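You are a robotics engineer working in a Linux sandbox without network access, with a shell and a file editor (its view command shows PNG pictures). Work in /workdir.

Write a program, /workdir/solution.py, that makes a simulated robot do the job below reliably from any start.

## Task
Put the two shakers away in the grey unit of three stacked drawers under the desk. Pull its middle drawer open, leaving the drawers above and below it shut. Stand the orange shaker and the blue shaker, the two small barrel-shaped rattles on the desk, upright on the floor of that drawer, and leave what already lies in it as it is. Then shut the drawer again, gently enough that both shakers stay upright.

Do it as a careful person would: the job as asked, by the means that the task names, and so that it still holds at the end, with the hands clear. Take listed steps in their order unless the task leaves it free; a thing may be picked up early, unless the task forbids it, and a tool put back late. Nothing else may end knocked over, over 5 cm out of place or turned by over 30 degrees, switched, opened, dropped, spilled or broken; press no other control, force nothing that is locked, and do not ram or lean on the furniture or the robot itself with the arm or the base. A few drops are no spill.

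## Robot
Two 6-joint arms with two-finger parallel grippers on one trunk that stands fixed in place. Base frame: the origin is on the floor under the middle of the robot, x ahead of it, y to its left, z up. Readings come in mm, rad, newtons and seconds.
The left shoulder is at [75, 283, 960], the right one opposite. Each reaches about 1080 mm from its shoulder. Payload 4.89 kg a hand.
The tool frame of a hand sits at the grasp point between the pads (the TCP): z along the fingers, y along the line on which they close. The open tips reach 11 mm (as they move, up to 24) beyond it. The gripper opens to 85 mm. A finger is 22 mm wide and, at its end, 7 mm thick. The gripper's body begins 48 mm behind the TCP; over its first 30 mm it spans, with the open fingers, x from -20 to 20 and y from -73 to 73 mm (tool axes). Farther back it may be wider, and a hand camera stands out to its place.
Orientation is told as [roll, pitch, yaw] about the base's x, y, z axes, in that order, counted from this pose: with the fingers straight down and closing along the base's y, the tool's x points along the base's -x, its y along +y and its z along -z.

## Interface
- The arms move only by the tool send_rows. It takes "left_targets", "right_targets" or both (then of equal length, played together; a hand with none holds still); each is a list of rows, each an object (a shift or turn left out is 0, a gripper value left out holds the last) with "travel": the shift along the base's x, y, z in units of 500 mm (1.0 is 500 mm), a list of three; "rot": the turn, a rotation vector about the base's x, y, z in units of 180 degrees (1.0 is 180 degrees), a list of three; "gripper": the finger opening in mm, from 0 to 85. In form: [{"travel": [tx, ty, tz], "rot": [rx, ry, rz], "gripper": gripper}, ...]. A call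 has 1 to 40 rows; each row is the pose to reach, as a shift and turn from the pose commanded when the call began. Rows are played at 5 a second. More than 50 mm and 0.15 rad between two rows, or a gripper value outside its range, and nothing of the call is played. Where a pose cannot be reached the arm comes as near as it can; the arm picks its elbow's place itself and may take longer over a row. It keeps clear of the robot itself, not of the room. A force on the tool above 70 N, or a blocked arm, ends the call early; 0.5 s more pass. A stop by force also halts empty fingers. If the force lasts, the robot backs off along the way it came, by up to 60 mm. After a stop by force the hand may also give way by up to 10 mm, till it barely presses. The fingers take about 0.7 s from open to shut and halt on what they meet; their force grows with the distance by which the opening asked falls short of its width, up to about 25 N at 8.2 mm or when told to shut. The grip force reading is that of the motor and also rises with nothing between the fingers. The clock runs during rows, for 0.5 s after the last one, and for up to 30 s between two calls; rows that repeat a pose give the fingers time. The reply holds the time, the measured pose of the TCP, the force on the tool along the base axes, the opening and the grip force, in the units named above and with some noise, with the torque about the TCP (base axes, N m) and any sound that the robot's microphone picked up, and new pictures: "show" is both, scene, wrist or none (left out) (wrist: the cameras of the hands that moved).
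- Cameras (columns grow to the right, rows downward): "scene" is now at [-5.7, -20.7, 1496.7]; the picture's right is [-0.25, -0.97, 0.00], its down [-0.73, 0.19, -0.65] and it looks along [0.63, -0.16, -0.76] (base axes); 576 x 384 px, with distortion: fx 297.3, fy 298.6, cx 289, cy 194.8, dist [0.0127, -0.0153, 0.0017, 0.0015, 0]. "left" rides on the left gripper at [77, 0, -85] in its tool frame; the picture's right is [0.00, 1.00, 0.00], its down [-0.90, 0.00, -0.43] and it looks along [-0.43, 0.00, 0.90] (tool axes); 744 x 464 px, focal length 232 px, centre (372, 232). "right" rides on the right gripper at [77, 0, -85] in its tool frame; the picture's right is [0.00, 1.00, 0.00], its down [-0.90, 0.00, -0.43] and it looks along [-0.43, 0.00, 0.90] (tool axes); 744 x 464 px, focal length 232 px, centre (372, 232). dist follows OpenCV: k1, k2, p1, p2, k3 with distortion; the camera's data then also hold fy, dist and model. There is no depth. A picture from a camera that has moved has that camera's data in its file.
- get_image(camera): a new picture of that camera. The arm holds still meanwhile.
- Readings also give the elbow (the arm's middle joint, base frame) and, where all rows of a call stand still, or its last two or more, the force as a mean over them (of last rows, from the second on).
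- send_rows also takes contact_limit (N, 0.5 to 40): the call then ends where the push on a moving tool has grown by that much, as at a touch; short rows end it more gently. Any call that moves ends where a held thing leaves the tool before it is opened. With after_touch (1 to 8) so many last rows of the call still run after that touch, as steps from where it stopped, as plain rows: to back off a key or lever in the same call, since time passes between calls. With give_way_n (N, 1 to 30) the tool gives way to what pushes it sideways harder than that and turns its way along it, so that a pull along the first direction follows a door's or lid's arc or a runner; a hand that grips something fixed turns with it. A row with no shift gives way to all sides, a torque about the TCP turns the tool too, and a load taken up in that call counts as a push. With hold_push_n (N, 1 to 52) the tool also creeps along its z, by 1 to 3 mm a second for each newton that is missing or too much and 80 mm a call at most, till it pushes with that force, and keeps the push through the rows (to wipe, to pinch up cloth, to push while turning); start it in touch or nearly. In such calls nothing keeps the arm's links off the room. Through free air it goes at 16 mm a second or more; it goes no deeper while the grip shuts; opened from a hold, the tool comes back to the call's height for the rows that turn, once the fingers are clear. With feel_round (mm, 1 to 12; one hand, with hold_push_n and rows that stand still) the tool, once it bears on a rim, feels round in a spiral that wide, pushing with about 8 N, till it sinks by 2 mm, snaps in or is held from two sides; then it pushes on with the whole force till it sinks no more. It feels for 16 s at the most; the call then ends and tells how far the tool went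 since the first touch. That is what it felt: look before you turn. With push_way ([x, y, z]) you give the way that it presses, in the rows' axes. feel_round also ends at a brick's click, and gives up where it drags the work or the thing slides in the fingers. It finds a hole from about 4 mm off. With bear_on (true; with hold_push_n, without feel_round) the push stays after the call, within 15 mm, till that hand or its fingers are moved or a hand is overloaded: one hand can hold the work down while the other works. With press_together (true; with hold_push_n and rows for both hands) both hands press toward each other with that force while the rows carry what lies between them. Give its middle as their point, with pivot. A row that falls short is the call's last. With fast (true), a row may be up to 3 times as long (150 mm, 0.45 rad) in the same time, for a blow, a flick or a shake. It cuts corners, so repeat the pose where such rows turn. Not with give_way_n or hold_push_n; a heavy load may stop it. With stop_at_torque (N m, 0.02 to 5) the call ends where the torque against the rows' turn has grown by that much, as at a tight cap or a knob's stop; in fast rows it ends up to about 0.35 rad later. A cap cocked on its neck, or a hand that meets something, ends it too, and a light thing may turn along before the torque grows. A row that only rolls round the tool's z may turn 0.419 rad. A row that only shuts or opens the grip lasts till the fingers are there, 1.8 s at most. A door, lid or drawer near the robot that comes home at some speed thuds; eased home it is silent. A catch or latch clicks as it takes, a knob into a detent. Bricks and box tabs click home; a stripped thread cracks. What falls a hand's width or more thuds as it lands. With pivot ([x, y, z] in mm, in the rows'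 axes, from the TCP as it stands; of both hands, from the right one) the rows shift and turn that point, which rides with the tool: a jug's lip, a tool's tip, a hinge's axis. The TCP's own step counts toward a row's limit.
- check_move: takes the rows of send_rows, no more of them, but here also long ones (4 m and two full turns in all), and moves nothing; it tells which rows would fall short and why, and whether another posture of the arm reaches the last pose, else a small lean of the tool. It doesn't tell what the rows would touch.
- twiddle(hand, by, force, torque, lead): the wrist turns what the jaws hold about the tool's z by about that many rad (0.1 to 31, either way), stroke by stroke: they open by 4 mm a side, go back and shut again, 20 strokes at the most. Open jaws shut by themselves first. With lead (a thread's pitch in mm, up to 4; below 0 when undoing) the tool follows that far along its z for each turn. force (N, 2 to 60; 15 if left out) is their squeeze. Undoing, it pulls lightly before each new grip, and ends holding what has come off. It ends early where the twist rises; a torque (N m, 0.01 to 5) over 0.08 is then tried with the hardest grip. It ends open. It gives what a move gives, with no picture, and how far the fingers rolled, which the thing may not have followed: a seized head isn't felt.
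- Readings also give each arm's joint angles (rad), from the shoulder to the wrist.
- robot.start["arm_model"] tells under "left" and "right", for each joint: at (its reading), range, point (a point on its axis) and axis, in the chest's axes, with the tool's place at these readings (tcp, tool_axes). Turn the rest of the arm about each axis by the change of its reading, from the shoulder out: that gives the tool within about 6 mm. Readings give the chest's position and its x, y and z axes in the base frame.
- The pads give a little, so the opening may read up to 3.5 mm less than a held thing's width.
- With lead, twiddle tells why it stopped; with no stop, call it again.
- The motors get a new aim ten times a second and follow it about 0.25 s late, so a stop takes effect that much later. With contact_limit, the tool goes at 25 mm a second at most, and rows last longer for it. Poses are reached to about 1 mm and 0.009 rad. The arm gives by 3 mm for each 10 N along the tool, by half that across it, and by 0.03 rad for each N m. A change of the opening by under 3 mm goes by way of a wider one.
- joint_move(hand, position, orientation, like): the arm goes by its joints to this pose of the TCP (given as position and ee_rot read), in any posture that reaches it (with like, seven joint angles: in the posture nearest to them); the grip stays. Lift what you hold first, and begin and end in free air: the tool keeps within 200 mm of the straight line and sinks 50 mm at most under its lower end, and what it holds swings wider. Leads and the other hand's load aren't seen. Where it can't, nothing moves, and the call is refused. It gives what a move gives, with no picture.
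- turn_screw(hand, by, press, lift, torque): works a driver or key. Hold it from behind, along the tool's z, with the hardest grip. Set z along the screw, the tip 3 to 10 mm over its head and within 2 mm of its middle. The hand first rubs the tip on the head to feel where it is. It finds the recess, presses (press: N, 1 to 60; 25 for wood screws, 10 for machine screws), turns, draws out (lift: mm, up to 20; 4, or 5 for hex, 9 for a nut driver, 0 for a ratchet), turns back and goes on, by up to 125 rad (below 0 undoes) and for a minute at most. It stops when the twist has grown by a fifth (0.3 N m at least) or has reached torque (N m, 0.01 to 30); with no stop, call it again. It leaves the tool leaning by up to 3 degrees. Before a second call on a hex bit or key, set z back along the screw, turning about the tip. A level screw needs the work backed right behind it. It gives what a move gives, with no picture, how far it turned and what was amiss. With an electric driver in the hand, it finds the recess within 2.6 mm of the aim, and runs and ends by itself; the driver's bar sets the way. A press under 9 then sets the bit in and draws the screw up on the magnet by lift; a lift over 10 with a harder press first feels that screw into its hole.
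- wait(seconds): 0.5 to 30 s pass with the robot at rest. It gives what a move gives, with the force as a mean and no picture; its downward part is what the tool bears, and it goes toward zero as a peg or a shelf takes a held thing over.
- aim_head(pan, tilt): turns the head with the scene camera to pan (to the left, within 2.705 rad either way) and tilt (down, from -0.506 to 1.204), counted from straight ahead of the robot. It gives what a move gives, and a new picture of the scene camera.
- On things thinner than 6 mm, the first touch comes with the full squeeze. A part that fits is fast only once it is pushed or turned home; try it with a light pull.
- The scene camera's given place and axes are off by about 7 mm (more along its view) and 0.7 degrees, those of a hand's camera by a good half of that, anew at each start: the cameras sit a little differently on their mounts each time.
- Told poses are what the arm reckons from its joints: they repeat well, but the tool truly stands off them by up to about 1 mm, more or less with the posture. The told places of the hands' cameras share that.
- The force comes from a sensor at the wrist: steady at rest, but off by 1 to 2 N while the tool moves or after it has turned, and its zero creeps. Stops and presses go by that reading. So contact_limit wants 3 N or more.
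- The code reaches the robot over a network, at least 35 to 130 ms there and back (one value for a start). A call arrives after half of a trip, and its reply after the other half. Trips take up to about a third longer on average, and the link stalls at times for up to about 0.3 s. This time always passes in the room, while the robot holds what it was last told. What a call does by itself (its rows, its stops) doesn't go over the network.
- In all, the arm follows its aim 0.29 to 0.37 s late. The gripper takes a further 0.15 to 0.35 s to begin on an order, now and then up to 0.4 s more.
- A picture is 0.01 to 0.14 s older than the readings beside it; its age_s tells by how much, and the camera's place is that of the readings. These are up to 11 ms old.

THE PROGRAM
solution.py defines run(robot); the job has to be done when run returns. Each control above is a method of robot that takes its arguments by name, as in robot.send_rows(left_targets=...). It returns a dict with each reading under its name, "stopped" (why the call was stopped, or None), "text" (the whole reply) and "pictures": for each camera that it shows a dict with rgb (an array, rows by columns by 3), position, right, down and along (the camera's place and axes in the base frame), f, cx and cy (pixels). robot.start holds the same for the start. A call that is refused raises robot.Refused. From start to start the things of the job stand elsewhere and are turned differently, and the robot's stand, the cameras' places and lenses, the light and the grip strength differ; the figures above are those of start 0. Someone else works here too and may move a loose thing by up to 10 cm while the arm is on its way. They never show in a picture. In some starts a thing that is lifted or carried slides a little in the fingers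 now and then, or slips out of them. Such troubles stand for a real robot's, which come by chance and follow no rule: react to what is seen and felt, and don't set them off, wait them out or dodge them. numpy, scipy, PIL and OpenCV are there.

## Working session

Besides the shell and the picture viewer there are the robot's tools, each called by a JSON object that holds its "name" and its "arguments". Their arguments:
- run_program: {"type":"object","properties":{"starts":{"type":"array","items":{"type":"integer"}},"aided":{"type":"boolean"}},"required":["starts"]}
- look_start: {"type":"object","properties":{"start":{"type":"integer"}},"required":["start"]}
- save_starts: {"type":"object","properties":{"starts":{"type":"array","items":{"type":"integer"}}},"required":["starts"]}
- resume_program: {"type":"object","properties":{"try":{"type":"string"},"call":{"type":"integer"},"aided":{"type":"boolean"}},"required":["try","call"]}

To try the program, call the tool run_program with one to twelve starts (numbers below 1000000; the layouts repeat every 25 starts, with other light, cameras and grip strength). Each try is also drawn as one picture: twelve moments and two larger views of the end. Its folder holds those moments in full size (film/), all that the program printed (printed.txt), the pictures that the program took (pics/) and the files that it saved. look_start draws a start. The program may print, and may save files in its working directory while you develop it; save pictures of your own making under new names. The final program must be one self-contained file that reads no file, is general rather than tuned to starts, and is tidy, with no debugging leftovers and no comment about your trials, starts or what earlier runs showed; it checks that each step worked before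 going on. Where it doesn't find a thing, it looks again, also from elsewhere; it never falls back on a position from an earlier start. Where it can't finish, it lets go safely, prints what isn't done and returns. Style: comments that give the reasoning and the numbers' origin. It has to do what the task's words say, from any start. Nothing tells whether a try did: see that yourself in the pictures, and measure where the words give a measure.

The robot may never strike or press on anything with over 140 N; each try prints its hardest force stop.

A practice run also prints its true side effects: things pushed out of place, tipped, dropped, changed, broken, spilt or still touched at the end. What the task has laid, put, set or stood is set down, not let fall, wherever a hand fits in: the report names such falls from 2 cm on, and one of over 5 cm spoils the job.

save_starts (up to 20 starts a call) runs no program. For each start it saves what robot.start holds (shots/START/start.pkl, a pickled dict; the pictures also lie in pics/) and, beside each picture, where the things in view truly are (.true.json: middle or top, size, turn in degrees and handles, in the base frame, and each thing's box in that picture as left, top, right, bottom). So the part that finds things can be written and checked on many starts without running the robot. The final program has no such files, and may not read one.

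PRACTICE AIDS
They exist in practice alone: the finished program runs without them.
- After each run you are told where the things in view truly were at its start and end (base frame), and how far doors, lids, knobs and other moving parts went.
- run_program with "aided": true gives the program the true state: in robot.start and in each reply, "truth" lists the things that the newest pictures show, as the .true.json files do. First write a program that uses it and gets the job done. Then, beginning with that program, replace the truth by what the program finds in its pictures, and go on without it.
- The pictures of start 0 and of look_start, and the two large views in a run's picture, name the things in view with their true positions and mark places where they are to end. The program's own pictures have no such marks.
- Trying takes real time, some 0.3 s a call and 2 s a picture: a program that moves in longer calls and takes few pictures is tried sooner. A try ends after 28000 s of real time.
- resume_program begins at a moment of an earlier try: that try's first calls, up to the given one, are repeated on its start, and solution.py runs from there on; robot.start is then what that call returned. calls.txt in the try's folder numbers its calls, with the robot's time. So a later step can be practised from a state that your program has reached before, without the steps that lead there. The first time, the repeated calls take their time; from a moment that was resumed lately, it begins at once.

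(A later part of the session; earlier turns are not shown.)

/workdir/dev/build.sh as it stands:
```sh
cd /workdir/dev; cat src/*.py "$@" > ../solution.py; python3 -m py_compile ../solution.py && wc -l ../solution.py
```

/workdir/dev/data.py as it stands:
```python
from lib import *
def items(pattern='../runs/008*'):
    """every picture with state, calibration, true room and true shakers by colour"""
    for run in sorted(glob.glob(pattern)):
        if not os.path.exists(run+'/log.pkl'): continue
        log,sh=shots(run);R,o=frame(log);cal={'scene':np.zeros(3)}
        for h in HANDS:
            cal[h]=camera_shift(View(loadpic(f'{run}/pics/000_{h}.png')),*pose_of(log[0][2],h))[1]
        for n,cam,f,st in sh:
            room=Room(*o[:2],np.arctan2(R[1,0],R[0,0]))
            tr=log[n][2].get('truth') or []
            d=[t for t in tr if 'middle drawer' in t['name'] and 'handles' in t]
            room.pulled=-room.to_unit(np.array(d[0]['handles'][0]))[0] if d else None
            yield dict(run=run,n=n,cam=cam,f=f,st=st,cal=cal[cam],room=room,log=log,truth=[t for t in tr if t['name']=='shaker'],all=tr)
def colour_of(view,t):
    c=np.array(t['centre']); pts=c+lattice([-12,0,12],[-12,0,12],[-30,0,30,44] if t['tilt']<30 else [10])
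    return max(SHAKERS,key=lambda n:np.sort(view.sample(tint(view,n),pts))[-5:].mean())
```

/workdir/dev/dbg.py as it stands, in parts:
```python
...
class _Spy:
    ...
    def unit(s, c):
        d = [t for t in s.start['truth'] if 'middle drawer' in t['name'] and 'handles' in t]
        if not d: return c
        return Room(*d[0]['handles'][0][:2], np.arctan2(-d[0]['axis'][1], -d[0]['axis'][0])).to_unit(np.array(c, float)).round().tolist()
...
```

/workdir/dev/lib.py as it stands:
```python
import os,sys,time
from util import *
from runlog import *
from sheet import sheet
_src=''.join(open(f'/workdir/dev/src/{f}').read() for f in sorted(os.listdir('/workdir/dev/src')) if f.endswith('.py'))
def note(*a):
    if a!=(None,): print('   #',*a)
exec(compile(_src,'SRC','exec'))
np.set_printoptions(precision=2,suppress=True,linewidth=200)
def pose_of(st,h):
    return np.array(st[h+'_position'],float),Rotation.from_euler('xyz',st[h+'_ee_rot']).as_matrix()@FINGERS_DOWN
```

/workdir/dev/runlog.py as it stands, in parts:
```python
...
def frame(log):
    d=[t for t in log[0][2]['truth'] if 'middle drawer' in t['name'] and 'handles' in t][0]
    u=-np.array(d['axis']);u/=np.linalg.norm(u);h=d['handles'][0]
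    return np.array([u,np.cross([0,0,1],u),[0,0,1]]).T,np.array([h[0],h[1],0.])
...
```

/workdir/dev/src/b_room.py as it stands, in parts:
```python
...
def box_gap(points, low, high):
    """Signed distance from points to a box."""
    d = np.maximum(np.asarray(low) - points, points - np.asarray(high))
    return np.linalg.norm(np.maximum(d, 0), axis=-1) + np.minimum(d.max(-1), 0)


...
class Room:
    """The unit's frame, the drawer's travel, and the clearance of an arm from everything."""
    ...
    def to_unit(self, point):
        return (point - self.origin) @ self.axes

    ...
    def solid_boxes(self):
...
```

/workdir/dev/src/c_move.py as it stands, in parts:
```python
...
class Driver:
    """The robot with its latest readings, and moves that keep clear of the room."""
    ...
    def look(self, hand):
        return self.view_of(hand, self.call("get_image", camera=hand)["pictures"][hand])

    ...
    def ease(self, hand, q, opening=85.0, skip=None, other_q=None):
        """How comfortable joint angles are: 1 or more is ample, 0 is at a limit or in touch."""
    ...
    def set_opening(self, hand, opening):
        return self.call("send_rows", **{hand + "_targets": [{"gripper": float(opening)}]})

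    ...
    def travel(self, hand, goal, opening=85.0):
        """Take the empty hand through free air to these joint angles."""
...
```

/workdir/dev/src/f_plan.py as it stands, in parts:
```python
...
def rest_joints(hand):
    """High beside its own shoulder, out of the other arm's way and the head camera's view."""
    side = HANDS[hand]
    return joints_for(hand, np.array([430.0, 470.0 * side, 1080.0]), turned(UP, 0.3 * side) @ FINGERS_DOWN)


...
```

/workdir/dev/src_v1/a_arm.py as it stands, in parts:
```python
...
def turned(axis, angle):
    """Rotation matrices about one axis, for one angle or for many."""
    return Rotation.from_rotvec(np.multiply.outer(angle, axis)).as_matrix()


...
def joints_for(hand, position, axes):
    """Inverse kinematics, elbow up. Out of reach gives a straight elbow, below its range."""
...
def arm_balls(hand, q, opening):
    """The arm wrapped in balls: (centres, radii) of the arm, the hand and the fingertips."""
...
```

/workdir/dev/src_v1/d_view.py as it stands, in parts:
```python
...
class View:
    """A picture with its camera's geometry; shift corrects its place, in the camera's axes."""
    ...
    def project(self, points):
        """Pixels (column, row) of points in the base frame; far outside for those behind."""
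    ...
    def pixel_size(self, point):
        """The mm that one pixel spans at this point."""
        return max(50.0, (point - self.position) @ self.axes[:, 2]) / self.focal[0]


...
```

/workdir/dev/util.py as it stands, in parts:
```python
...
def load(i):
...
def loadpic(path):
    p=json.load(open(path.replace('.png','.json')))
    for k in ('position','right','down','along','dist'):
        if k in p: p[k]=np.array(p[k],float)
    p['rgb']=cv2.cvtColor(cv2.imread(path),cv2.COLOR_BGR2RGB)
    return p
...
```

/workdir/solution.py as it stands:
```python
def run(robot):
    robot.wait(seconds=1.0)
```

{"name": "resume_program", "arguments": {"try": "011_start47", "call": 66, "aided": true}}

```text
start 47: the program ran to its end; ended at 189 s after 1 calls; force stops 0; side effects: shaker was let fall 4 cm into its place; picture: runs/013_start47/film.png
truly, at the start (base frame, mm): middle drawer unit drawer middle [847.0, 268.0, 349.0], slid to 0.0 (shut 0.0, open 405.0); shaker middle [792.0, 229.0, 795.0], turned -152.0 degrees; shaker middle [958.0, -40.0, 795.0], turned -24.0 degrees; drive middle [762.0, 536.0, 808.0], turned -45.0 degrees; marker middle [784.0, 429.0, 757.0], turned -41.0 degrees; pen middle [640.0, 575.0, 754.0], turned -48.0 degrees; copy button middle [681.0, 627.0, 805.0], slid to -0.0 (shut 0.0, open 2.0); drive middle [792.0, 566.0, 808.0], turned -45.0 degrees; charger switch middle [864.0, 420.0, 780.0], turned to -12.0 degrees (shut -12.0, open 12.0); drive rack middle [792.0, 566.0, 765.0], turned -45.0 degrees; dock switch middle [625.0, 682.0, 806.0], turned to -12.0 degrees (shut -12.0, open 12.0); drive middle [822.0, 595.0, 808.0], turned -45.0 degrees; drive dock middle [674.0, 674.0, 777.0], turned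 -45.0 degrees; battery charger middle [907.0, 426.0, 765.0], turned -45.0 degrees; battery middle [938.0, 348.0, 757.0], turned -37.0 degrees
truly, at the end (base frame, mm): middle drawer unit drawer middle [576.0, -4.0, 349.0], slid to 384.2 (shut 0.0, open 405.0); shaker middle [592.0, -125.0, 357.0], turned 37.0 degrees; middle drawer unit drawer inside top [619.0, 39.0, 312.0], turned -45.0 degrees; shaker middle [958.0, -40.0, 795.0], turned -24.0 degrees; plug charger middle [667.0, -79.0, 324.0], turned -75.0 degrees; coiled cable middle [511.0, 22.0, 319.0], turned -34.0 degrees; string winder middle [667.0, 172.0, 319.0], turned -70.0 degrees; acoustic string pack middle [784.0, 69.0, 316.0], turned -44.0 degrees; top drawer unit drawer middle [850.0, 270.0, 504.0], slid to 0.0 (shut 0.0, open 405.0); dock switch middle [625.0, 682.0, 806.0], turned to -12.0 degrees (shut -12.0, open 12.0); pen middle [640.0, 575.0, 754.0], turned -48.0 degrees; microphone switch middle [443.0, 846.0, 866.0], turned to -12.0 degrees (shut -12.0, open 12.0); drive middle [762.0, 536.0, 808.0], turned -45.0 degrees; drive dock middle [674.0, 674.0, 777.0], turned -45.0 degrees
truly, parts that move: middle drawer unit drawer slides from 0 (shut) to 405 (open) mm: 0 at the start, 0 to 384.2 on the way, 384.2 at the end; copy button slides from 0 (shut) to 2 (open) mm: -0 at the start, -0 to -0 on the way, -0 at the end; charger switch turns from -12 (shut) to 12 (open) degrees: -12 at the start, -12 to -12 on the way, -12 at the end; dock switch turns from -12 (shut) to 12 (open) degrees: -12 at the start, -12 to -12 on the way, -12 at the end; microphone switch turns from -12 (shut) to 12 (open) degrees: -12 at the start, -12 to -12 on the way, -12 at the end; top drawer unit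 drawer slides from 0 (shut) to 405 (open) mm: 0 at the start, 0 to 0 on the way, 0 at the end; bottom drawer unit drawer slides from 0 (shut) to 405 (open) mm: 0 at the start, 0 to 0 on the way, 0 at the end
```

{"name": "resume_program", "arguments": {"try": "011_start50", "call": 109, "aided": true}}

```text
start 50: the program ran to its end; ended at 299 s after 1 calls; force stops 0; side effects: shaker blue was dropped, not set down; shaker was let fall 7 cm into its place; picture: runs/014_start50/film.png
truly, at the start (base frame, mm): middle drawer unit drawer middle [918.0, 197.0, 349.0], slid to 0.0 (shut 0.0, open 405.0); shaker middle [764.0, 100.0, 795.0], turned 78.0 degrees; shaker middle [1018.0, 66.0, 795.0], turned -26.0 degrees; drive middle [833.0, 465.0, 808.0], turned -45.0 degrees; copy button middle [752.0, 557.0, 805.0], slid to -0.0 (shut 0.0, open 2.0); pen middle [710.0, 504.0, 754.0], turned -48.0 degrees; drive middle [863.0, 495.0, 808.0], turned -45.0 degrees; marker middle [855.0, 358.0, 757.0], turned -41.0 degrees; dock switch middle [696.0, 611.0, 806.0], turned to -12.0 degrees (shut -12.0, open 12.0); drive middle [892.0, 525.0, 808.0], turned -45.0 degrees; drive rack middle [863.0, 495.0, 765.0], turned -45.0 degrees; drive dock middle [744.0, 603.0, 777.0], turned -45.0 degrees; charger switch middle [934.0, 349.0, 780.0], turned to -12.0 degrees (shut -12.0, open 12.0); first spring contact middle [958.0, 364.0, 776.0], slid to -0.0 (shut 0.0, open 4.0); second spring contact middle [986.0, 336.0, 776.0], slid to -0.0 (shut 0.0, open 4.0); battery charger middle [978.0, 355.0, 765.0], turned -45.0 degrees
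truly, at the end (base frame, mm): middle drawer unit drawer middle [645.0, -76.0, 349.0], slid to 385.6 (shut 0.0, open 405.0); shaker middle [642.0, 41.0, 357.0], turned -34.0 degrees; middle drawer unit drawer inside top [689.0, -32.0, 312.0], turned -45.0 degrees; shaker middle [714.0, -48.0, 357.0], turned 37.0 degrees; coiled cable middle [581.0, -50.0, 319.0], turned -34.0 degrees; plug charger middle [722.0, -156.0, 324.0], turned -50.0 degrees; acoustic string pack middle [854.0, -2.0, 316.0], turned -44.0 degrees
truly, parts that move: middle drawer unit drawer slides from 0 (shut) to 405 (open) mm: 0 at the start, 0 to 385.6 on the way, 385.6 at the end; copy button slides from 0 (shut) to 2 (open) mm: -0 at the start, -0 to -0 on the way, -0 at the end; dock switch turns from -12 (shut) to 12 (open) degrees: -12 at the start, -12 to -12 on the way, -12 at the end; charger switch turns from -12 (shut) to 12 (open) degrees: -12 at the start, -12 to -12 on the way, -12 at the end; first spring contact slides from 0 (shut) to 4 (open) mm: -0 at the start, -0 to -0 on the way, -0 at the end; second spring contact slides from 0 (shut) to 4 (open) mm: -0 at the start, -0 to -0 on the way, -0 at the end; top drawer unit drawer slides from 0 (shut) to 405 (open) mm: 0 at the start, 0 to 0 on the way, 0 at the end; bottom drawer unit drawer slides from 0 (shut) to 405 (open) mm: 0 at the start, 0 to 0 on the way, 0 at the end
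```

{"name": "resume_program", "arguments": {"try": "011_start47", "call": 49, "aided": true}}

```text
start 47: the program ran to its end; ended at 142 s after 1 calls; force stops 0; side effects: shaker orange tipped; picture: runs/015_start47/film.png
truly, at the start (base frame, mm): middle drawer unit drawer middle [847.0, 268.0, 349.0], slid to 0.0 (shut 0.0, open 405.0); shaker middle [792.0, 229.0, 795.0], turned -152.0 degrees; shaker middle [958.0, -40.0, 795.0], turned -24.0 degrees; drive middle [762.0, 536.0, 808.0], turned -45.0 degrees; marker middle [784.0, 429.0, 757.0], turned -41.0 degrees; pen middle [640.0, 575.0, 754.0], turned -48.0 degrees; copy button middle [681.0, 627.0, 805.0], slid to -0.0 (shut 0.0, open 2.0); drive middle [792.0, 566.0, 808.0], turned -45.0 degrees; charger switch middle [864.0, 420.0, 780.0], turned to -12.0 degrees (shut -12.0, open 12.0); drive rack middle [792.0, 566.0, 765.0], turned -45.0 degrees; dock switch middle [625.0, 682.0, 806.0], turned to -12.0 degrees (shut -12.0, open 12.0); drive middle [822.0, 595.0, 808.0], turned -45.0 degrees; drive dock middle [674.0, 674.0, 777.0], turned -45.0 degrees; battery charger middle [907.0, 426.0, 765.0], turned -45.0 degrees; battery middle [938.0, 348.0, 757.0], turned -37.0 degrees
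truly, at the end (base frame, mm): middle drawer unit drawer middle [576.0, -4.0, 349.0], slid to 384.2 (shut 0.0, open 405.0); shaker middle [628.0, 67.0, 333.0], turned 2.0 degrees; middle drawer unit drawer inside top [619.0, 39.0, 312.0], turned -45.0 degrees; shaker middle [958.0, -40.0, 795.0], turned -24.0 degrees; coiled cable middle [511.0, 22.0, 319.0], turned -34.0 degrees; string winder middle [667.0, 172.0, 319.0], turned -70.0 degrees; plug charger middle [667.0, -79.0, 324.0], turned -75.0 degrees; acoustic string pack middle [784.0, 69.0, 316.0], turned -44.0 degrees; top drawer unit drawer middle [850.0, 270.0, 504.0], slid to 0.0 (shut 0.0, open 405.0); dock switch middle [625.0, 682.0, 806.0], turned to -12.0 degrees (shut -12.0, open 12.0); pen middle [640.0, 575.0, 754.0], turned -48.0 degrees; microphone switch middle [443.0, 846.0, 866.0], turned to -12.0 degrees (shut -12.0, open 12.0); drive middle [762.0, 536.0, 808.0], turned -45.0 degrees; drive dock middle [674.0, 674.0, 777.0], turned -45.0 degrees
truly, parts that move: middle drawer unit drawer slides from 0 (shut) to 405 (open) mm: 0 at the start, 0 to 384.2 on the way, 384.2 at the end; copy button slides from 0 (shut) to 2 (open) mm: -0 at the start, -0 to -0 on the way, -0 at the end; charger switch turns from -12 (shut) to 12 (open) degrees: -12 at the start, -12 to -12 on the way, -12 at the end; dock switch turns from -12 (shut) to 12 (open) degrees: -12 at the start, -12 to -12 on the way, -12 at the end; microphone switch turns from -12 (shut) to 12 (open) degrees: -12 at the start, -12 to -12 on the way, -12 at the end; top drawer unit drawer slides from 0 (shut) to 405 (open) mm: 0 at the start, 0 to 0 on the way, 0 at the end; bottom drawer unit drawer slides from 0 (shut) to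 405 (open) mm: 0 at the start, 0 to 0 on the way, 0 at the end
```

{"name": "resume_program", "arguments": {"try": "011_start50", "call": 92, "aided": true}}

```text
start 50: the program ran to its end; ended at 254 s after 1 calls; force stops 0; side effects: none; picture: runs/016_start50/film.png
truly, at the start (base frame, mm): middle drawer unit drawer middle [918.0, 197.0, 349.0], slid to 0.0 (shut 0.0, open 405.0); shaker middle [764.0, 100.0, 795.0], turned 78.0 degrees; shaker middle [1018.0, 66.0, 795.0], turned -26.0 degrees; drive middle [833.0, 465.0, 808.0], turned -45.0 degrees; copy button middle [752.0, 557.0, 805.0], slid to -0.0 (shut 0.0, open 2.0); pen middle [710.0, 504.0, 754.0], turned -48.0 degrees; drive middle [863.0, 495.0, 808.0], turned -45.0 degrees; marker middle [855.0, 358.0, 757.0], turned -41.0 degrees; dock switch middle [696.0, 611.0, 806.0], turned to -12.0 degrees (shut -12.0, open 12.0); drive middle [892.0, 525.0, 808.0], turned -45.0 degrees; drive rack middle [863.0, 495.0, 765.0], turned -45.0 degrees; drive dock middle [744.0, 603.0, 777.0], turned -45.0 degrees; charger switch middle [934.0, 349.0, 780.0], turned to -12.0 degrees (shut -12.0, open 12.0); first spring contact middle [958.0, 364.0, 776.0], slid to -0.0 (shut 0.0, open 4.0); second spring contact middle [986.0, 336.0, 776.0], slid to -0.0 (shut 0.0, open 4.0); battery charger middle [978.0, 355.0, 765.0], turned -45.0 degrees
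truly, at the end (base frame, mm): middle drawer unit drawer middle [645.0, -76.0, 349.0], slid to 385.6 (shut 0.0, open 405.0); shaker middle [642.0, 41.0, 357.0], turned -34.0 degrees; middle drawer unit drawer inside top [689.0, -32.0, 312.0], turned -45.0 degrees; shaker middle [1018.0, 66.0, 795.0], turned -26.0 degrees; coiled cable middle [581.0, -50.0, 319.0], turned -34.0 degrees; string winder middle [737.0, 100.0, 319.0], turned -70.0 degrees; plug charger middle [722.0, -156.0, 324.0], turned -50.0 degrees; acoustic string pack middle [854.0, -2.0, 316.0], turned -44.0 degrees; top drawer unit drawer middle [921.0, 199.0, 504.0], slid to 0.0 (shut 0.0, open 405.0); microphone switch middle [513.0, 775.0, 866.0], turned to -12.0 degrees (shut -12.0, open 12.0); dock switch middle [696.0, 611.0, 806.0], turned to -12.0 degrees (shut -12.0, open 12.0); microphone middle [520.0, 803.0, 862.0], turned -45.0 degrees; copy button middle [752.0, 557.0, 805.0], slid to -0.0 (shut 0.0, open 2.0); pen middle [710.0, 504.0, 754.0], turned -48.0 degrees; marker middle [855.0, 358.0, 757.0], turned -41.0 degrees
truly, parts that move: middle drawer unit drawer slides from 0 (shut) to 405 (open) mm: 0 at the start, 0 to 385.6 on the way, 385.6 at the end; copy button slides from 0 (shut) to 2 (open) mm: -0 at the start, -0 to -0 on the way, -0 at the end; dock switch turns from -12 (shut) to 12 (open) degrees: -12 at the start, -12 to -12 on the way, -12 at the end; charger switch turns from -12 (shut) to 12 (open) degrees: -12 at the start, -12 to -12 on the way, -12 at the end; first spring contact slides from 0 (shut) to 4 (open) mm: -0 at the start, -0 to -0 on the way, -0 at the end; second spring contact slides from 0 (shut) to 4 (open) mm: -0 at the start, -0 to -0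 on the way, -0 at the end; top drawer unit drawer slides from 0 (shut) to 405 (open) mm: 0 at the start, 0 to 0 on the way, 0 at the end; bottom drawer unit drawer slides from 0 (shut) to 405 (open) mm: 0 at the start, 0 to 0 on the way, 0 at the end
```

{"name": "resume_program", "arguments": {"try": "011_start47", "call": 62, "aided": true}}

```text
start 47: the program ran to its end; ended at 179 s after 1 calls; force stops 0; side effects: shaker orange is still touched; shaker was let fall 4 cm into its place; picture: runs/017_start47/film.png
truly, at the start (base frame, mm): middle drawer unit drawer middle [847.0, 268.0, 349.0], slid to 0.0 (shut 0.0, open 405.0); shaker middle [792.0, 229.0, 795.0], turned -152.0 degrees; shaker middle [958.0, -40.0, 795.0], turned -24.0 degrees; drive middle [762.0, 536.0, 808.0], turned -45.0 degrees; marker middle [784.0, 429.0, 757.0], turned -41.0 degrees; pen middle [640.0, 575.0, 754.0], turned -48.0 degrees; copy button middle [681.0, 627.0, 805.0], slid to -0.0 (shut 0.0, open 2.0); drive middle [792.0, 566.0, 808.0], turned -45.0 degrees; charger switch middle [864.0, 420.0, 780.0], turned to -12.0 degrees (shut -12.0, open 12.0); drive rack middle [792.0, 566.0, 765.0], turned -45.0 degrees; dock switch middle [625.0, 682.0, 806.0], turned to -12.0 degrees (shut -12.0, open 12.0); drive middle [822.0, 595.0, 808.0], turned -45.0 degrees; drive dock middle [674.0, 674.0, 777.0], turned -45.0 degrees; battery charger middle [907.0, 426.0, 765.0], turned -45.0 degrees; battery middle [938.0, 348.0, 757.0], turned -37.0 degrees
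truly, at the end (base frame, mm): middle drawer unit drawer middle [576.0, -4.0, 349.0], slid to 384.2 (shut 0.0, open 405.0); shaker middle [592.0, -125.0, 392.0], turned 38.0 degrees; middle drawer unit drawer inside top [619.0, 39.0, 312.0], turned -45.0 degrees; shaker middle [958.0, -40.0, 795.0], turned -24.0 degrees; plug charger middle [667.0, -79.0, 324.0], turned -75.0 degrees; coiled cable middle [511.0, 22.0, 319.0], turned -34.0 degrees; acoustic string pack middle [784.0, 69.0, 316.0], turned -44.0 degrees; string winder middle [667.0, 172.0, 319.0], turned -70.0 degrees; dock switch middle [625.0, 682.0, 806.0], turned to -12.0 degrees (shut -12.0, open 12.0); pen middle [640.0, 575.0, 754.0], turned -48.0 degrees; copy button middle [681.0, 627.0, 805.0], slid to -0.0 (shut 0.0, open 2.0); microphone switch middle [443.0, 846.0, 866.0], turned to -12.0 degrees (shut -12.0, open 12.0); drive middle [762.0, 536.0, 808.0], turned -45.0 degrees; drive dock middle [674.0, 674.0, 777.0], turned -45.0 degrees
truly, parts that move: middle drawer unit drawer slides from 0 (shut) to 405 (open) mm: 0 at the start, 0 to 384.2 on the way, 384.2 at the end; copy button slides from 0 (shut) to 2 (open) mm: -0 at the start, -0 to -0 on the way, -0 at the end; charger switch turns from -12 (shut) to 12 (open) degrees: -12 at the start, -12 to -12 on the way, -12 at the end; dock switch turns from -12 (shut) to 12 (open) degrees: -12 at the start, -12 to -12 on the way, -12 at the end; top drawer unit drawer slides from 0 (shut) to 405 (open) mm: 0 at the start, 0 to 0 on the way, 0 at the end; microphone switch turns from -12 (shut) to 12 (open) degrees: -12 at the start, -12 to -12 on the way, -12 at the end; bottom drawer unit drawer slides from 0 (shut) to 405 (open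) mm: 0 at the start, 0 to 0 on the way, 0 at the end
```

{"name": "resume_program", "arguments": {"try": "011_start47", "call": 61, "aided": true}}

```text
start 47: the program ran to its end; ended at 175 s after 1 calls; force stops 0; side effects: shaker orange tipped; shaker orange is still touched; picture: runs/018_start47/film.png
truly, at the start (base frame, mm): middle drawer unit drawer middle [847.0, 268.0, 349.0], slid to 0.0 (shut 0.0, open 405.0); shaker middle [792.0, 229.0, 795.0], turned -152.0 degrees; shaker middle [958.0, -40.0, 795.0], turned -24.0 degrees; drive middle [762.0, 536.0, 808.0], turned -45.0 degrees; marker middle [784.0, 429.0, 757.0], turned -41.0 degrees; pen middle [640.0, 575.0, 754.0], turned -48.0 degrees; copy button middle [681.0, 627.0, 805.0], slid to -0.0 (shut 0.0, open 2.0); drive middle [792.0, 566.0, 808.0], turned -45.0 degrees; charger switch middle [864.0, 420.0, 780.0], turned to -12.0 degrees (shut -12.0, open 12.0); drive rack middle [792.0, 566.0, 765.0], turned -45.0 degrees; dock switch middle [625.0, 682.0, 806.0], turned to -12.0 degrees (shut -12.0, open 12.0); drive middle [822.0, 595.0, 808.0], turned -45.0 degrees; drive dock middle [674.0, 674.0, 777.0], turned -45.0 degrees; battery charger middle [907.0, 426.0, 765.0], turned -45.0 degrees; battery middle [938.0, 348.0, 757.0], turned -37.0 degrees
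truly, at the end (base frame, mm): middle drawer unit drawer middle [576.0, -4.0, 349.0], slid to 384.2 (shut 0.0, open 405.0); shaker middle [630.0, 67.0, 332.0], turned -2.0 degrees; middle drawer unit drawer inside top [619.0, 39.0, 312.0], turned -45.0 degrees; shaker middle [958.0, -40.0, 795.0], turned -24.0 degrees; string winder middle [667.0, 172.0, 319.0], turned -70.0 degrees; coiled cable middle [511.0, 22.0, 319.0], turned -34.0 degrees; acoustic string pack middle [784.0, 69.0, 316.0], turned -44.0 degrees; top drawer unit drawer middle [850.0, 270.0, 504.0], slid to 0.0 (shut 0.0, open 405.0); bottom drawer unit drawer middle [845.0, 265.0, 126.0], slid to 0.0 (shut 0.0, open 405.0); dock switch middle [625.0, 682.0, 806.0], turned to -12.0 degrees (shut -12.0, open 12.0); pen middle [640.0, 575.0, 754.0], turned -48.0 degrees; copy button middle [681.0, 627.0, 805.0], slid to -0.0 (shut 0.0, open 2.0); microphone switch middle [443.0, 846.0, 866.0], turned to -12.0 degrees (shut -12.0, open 12.0); drive middle [762.0, 536.0, 808.0], turned -45.0 degrees; drive dock middle [674.0, 674.0, 777.0], turned -45.0 degrees
truly, parts that move: middle drawer unit drawer slides from 0 (shut) to 405 (open) mm: 0 at the start, 0 to 384.2 on the way, 384.2 at the end; copy button slides from 0 (shut) to 2 (open) mm: -0 at the start, -0 to -0 on the way, -0 at the end; charger switch turns from -12 (shut) to 12 (open) degrees: -12 at the start, -12 to -12 on the way, -12 at the end; dock switch turns from -12 (shut) to 12 (open) degrees: -12 at the start, -12 to -12 on the way, -12 at the end; top drawer unit drawer slides from 0 (shut) to 405 (open) mm: 0 at the start, 0 to 0 on the way, 0 at the end; microphone switch turns from -12 (shut) to 12 (open) degrees: -12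 at the start, -12 to -12 on the way, -12 at the end; bottom drawer unit drawer slides from 0 (shut) to 405 (open) mm: 0 at the start, 0 to 0 on the way, 0 at the end
```

```bash
cd /workdir/dev; cat > t_touch.py <<'EOF'
from data import *
import sys
run,n,hand,op=sys.argv[1],int(sys.argv[2]),sys.argv[3],float(sys.argv[4])
log=pickle.load(open(f'../runs/{run}/log.pkl','rb'));R,o=frame(log);room=Room(*o[:2],np.arctan2(R[1,0],R[0,0]));room.pulled=float(sys.argv[5])
st=log[n][2];q=np.delete(np.array(st[hand+'_joint angles']),2)
p,ax=pose_of(st,hand);print('tcp',room.to_unit(p),'x',ax[:,0]@room.axes,'y',ax[:,1]@room.axes,'z',ax[:,2]@room.axes,'F',np.array(st[hand+'_contact_force'])@room.axes,'T',np.array(st[hand+'_torque'])@room.axes)
print('before F',np.array(log[n-2][2][hand+'_contact_force'])@room.axes,'T',np.array(log[n-2][2][hand+'_torque'])@room.axes)
parts=arm_balls(hand,q,op);c=np.concatenate([x[0] for x in parts]);r=np.concatenate([x[1] for x in parts]);loc=room.to_unit(c)
for k,b in enumerate(room.solid_boxes()):
    g=box_gap(loc,*b)-r;i=np.argmin(g)
    if g[i]<40: print(k,np.round(b).tolist(),'gap',round(g[i],1),'ball',i,loc[i],r[i])
EOF
python3 t_touch.py 011_start49 54 right 0 361; ls ../runs/011_start49/pics | sed -n 1,60p | grep png | tr '\n' ' '; cat sheet.py
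```

```text
tcp [-22.7   33.87 422.5 ] x [-0.88 -0.33 -0.35] y [-0.27  0.94 -0.2 ] z [ 0.4  -0.08 -0.91] F [-0.71  0.42  0.2 ] T [-0.04 -0.06  0.01]
before F [ 1.41 -0.28 -0.3 ] T [ 0.    0.14 -0.02]
6 [[-6.0, -85.0, 512.0], [38.0, 85.0, 524.0]] gap 11.4 ball 34 [-35.48  -8.13 492.43] 24.0
000_left.png 000_right.png 000_scene.png 004_left.png 007_left.png 018_left.png 020_left.png 023_left.png 025_left.png 029_left.png 032_left.png 040_left.png 042_left.png 047_right.png 049_right.png 053_right.png 055_right.png 064_right.png 067_right.png 069_right.png 074_right.png 078_right.png 083_right.png 085_right.png 088_right.png 091_right.png 095_right.png 100_right.png 102_right.png 104_right.png import sys,cv2,numpy as np,glob,os
def sheet(files,out,cols=3,w=620,gamma=0.75,labels=None):
    ims=[]
    for i,f in enumerate(files):
        im=cv2.imread(f) if isinstance(f,str) else f
        if isinstance(f,str): im=(255*(im/255.)**gamma).astype(np.uint8)
        h=int(w*464/744)
        s=min(w/im.shape[1],h/im.shape[0])
        im=cv2.resize(im,None,fx=s,fy=s,interpolation=cv2.INTER_AREA if s<1 else cv2.INTER_CUBIC)
        c=np.zeros((h,w,3),np.uint8);c[:im.shape[0],:im.shape[1]]=im[:h,:w]
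        lab=labels[i] if labels else (f[-32:] if isinstance(f,str) else str(i))
        cv2.putText(c,lab,(4,14),0,.45,(0,255,0),1);ims.append(c)
    while len(ims)%cols: ims.append(ims[0]*0)
    cv2.imwrite(out,np.vstack([np.hstack(ims[i:i+cols]) for i in range(0,len(ims),cols)]))
if __name__=='__main__':
    sheet(sys.argv[2:],sys.argv[1])
```

```bash
cd /workdir/dev; cat > x_photo.py <<'EOF'


def run(robot):
    d = Driver(robot)
    dr = [t for t in robot.start['truth'] if 'middle drawer' in t['name'] and 'handles' in t][0]
    d.room = Room(*dr['handles'][0][:2], np.arctan2(-dr['axis'][1], -dr['axis'][0]))
    P = np.array([520., -150, 1000])
    # left camera looks along -y at the right gripper
    eye = P + [0, 300, 85]
    along = unit([0, -1, -0.28]); right = unit(np.cross(along, UP)); cam = np.stack([right, np.cross(along, right), along], -1)
    best = None
    for roll in np.radians(np.arange(0, 360, 90)):
        ax = turned([0, -1, 0], roll) @ cam @ CAMERA_AXES.T
        q = joints_for('left', eye - ax @ CAMERA_AT, ax); e = d.ease('left', q[None], other_q=rest_joints('right'))[0]
        print(roll, e)
        if best is None or e > best[0]: best = (e, q)
    d.travel('right', rest_joints('right'))
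    d.travel('left', best[1])
    for yaw in (0, 90, 45):
        for op in (0, 58):
            d.travel('right', joints_for('right', P, turned(UP, np.radians(yaw)) @ FINGERS_DOWN), op)
            d.set_opening('right', op)
            d.look('left')
EOF
sh build.sh x_photo.py dbg.py
```

```text
1580 ../solution.py
```

{"name": "run_program", "arguments": {"starts": [32], "aided": true}}

```text
start 32: the program ran to its end; ended at 27 s after 17 calls; force stops 0; side effects: none; picture: runs/019_start32/film.png
truly, at the start (base frame, mm): middle drawer unit drawer middle [888.0, 40.0, 349.0], slid to 0.0 (shut 0.0, open 405.0); shaker middle [835.0, 279.0, 795.0], turned -64.0 degrees; shaker middle [924.0, -237.0, 795.0], turned -159.0 degrees; guitar pick middle [969.0, -219.0, 751.0], turned -90.0 degrees; guitar pick middle [1013.0, -265.0, 751.0], turned -40.0 degrees; marker middle [958.0, 198.0, 757.0], turned -86.0 degrees; tin lid middle [1000.0, -140.0, 778.0], turned -90.0 degrees; pen middle [959.0, 404.0, 754.0], turned -93.0 degrees; drive middle [1018.0, 290.0, 808.0], turned -90.0 degrees; pick tin middle [1000.0, -140.0, 765.0], turned -90.0 degrees; guitar pick middle [1059.0, -222.0, 751.0], turned 10.0 degrees; copy button middle [1025.0, 412.0, 805.0], slid to -0.0 (shut 0.0, open 2.0); charger switch middle [1007.0, 136.0, 780.0], turned to -12.0 degrees (shut -12.0, open 12.0); drive middle [1060.0, 290.0, 808.0], turned -90.0 degrees
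truly, at the end (base frame, mm): middle drawer unit drawer middle [888.0, 40.0, 349.0], slid to 0.0 (shut 0.0, open 405.0); shaker middle [835.0, 279.0, 795.0], turned -64.0 degrees; shaker middle [924.0, -237.0, 795.0], turned -159.0 degrees
truly, parts that move: middle drawer unit drawer slides from 0 (shut) to 405 (open) mm: 0 at the start, 0 to 0 on the way, 0 at the end; copy button slides from 0 (shut) to 2 (open) mm: -0 at the start, -0 to -0 on the way, -0 at the end; charger switch turns from -12 (shut) to 12 (open) degrees: -12 at the start, -12 to -12 on the way, -12 at the end
0.0 0.0831448132762174
1.5707963267948966 0.11344570970949829
3.141592653589793 0.0831448132762174
4.71238898038469 0.03205501529134801
```

```bash
cd /workdir/dev; cat > t_over.py <<'EOF'
from data import *
ims=[]
for it in items('../runs/019*'):
    pic=loadpic(it['f']);v=View(pic,it['cal']);st=it['st']
    q=np.delete(np.array(st['right_joint angles']),2)
    im=(255*(pic['rgb'][...,::-1]/255.)**0.6).astype(np.uint8);S=3
    im=cv2.resize(im,None,fx=S,fy=S,interpolation=cv2.INTER_CUBIC)
    parts=arm_balls('right',q,st['right_width'])
    for (c,r),col in zip(parts,[(255,0,0),(0,255,0),(0,0,255)]):
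        for ci,ri in zip(c,r):
            p=(v.project(ci)+0.5)*S-0.5
            if abs(p).max()<3000: cv2.circle(im,tuple(p.round().astype(int)),int(S*ri/v.pixel_size(ci)),col,1)
    p,ax=pose_of(st,'right');m=(v.project(p-85*ax[:,2])*S).astype(int)
    ims.append(im[max(m[1]-300,0):m[1]+300,max(m[0]-270,0):m[0]+270])
h=min(i.shape[0] for i in ims);w=min(i.shape[1] for i in ims);ims=[i[:h,:w] for i in ims]
cv2.imwrite('../view/over.png',np.vstack([np.hstack(ims[0::2]),np.hstack(ims[1::2])]))
EOF
python3 t_over.py
```

```text
(no output)
```

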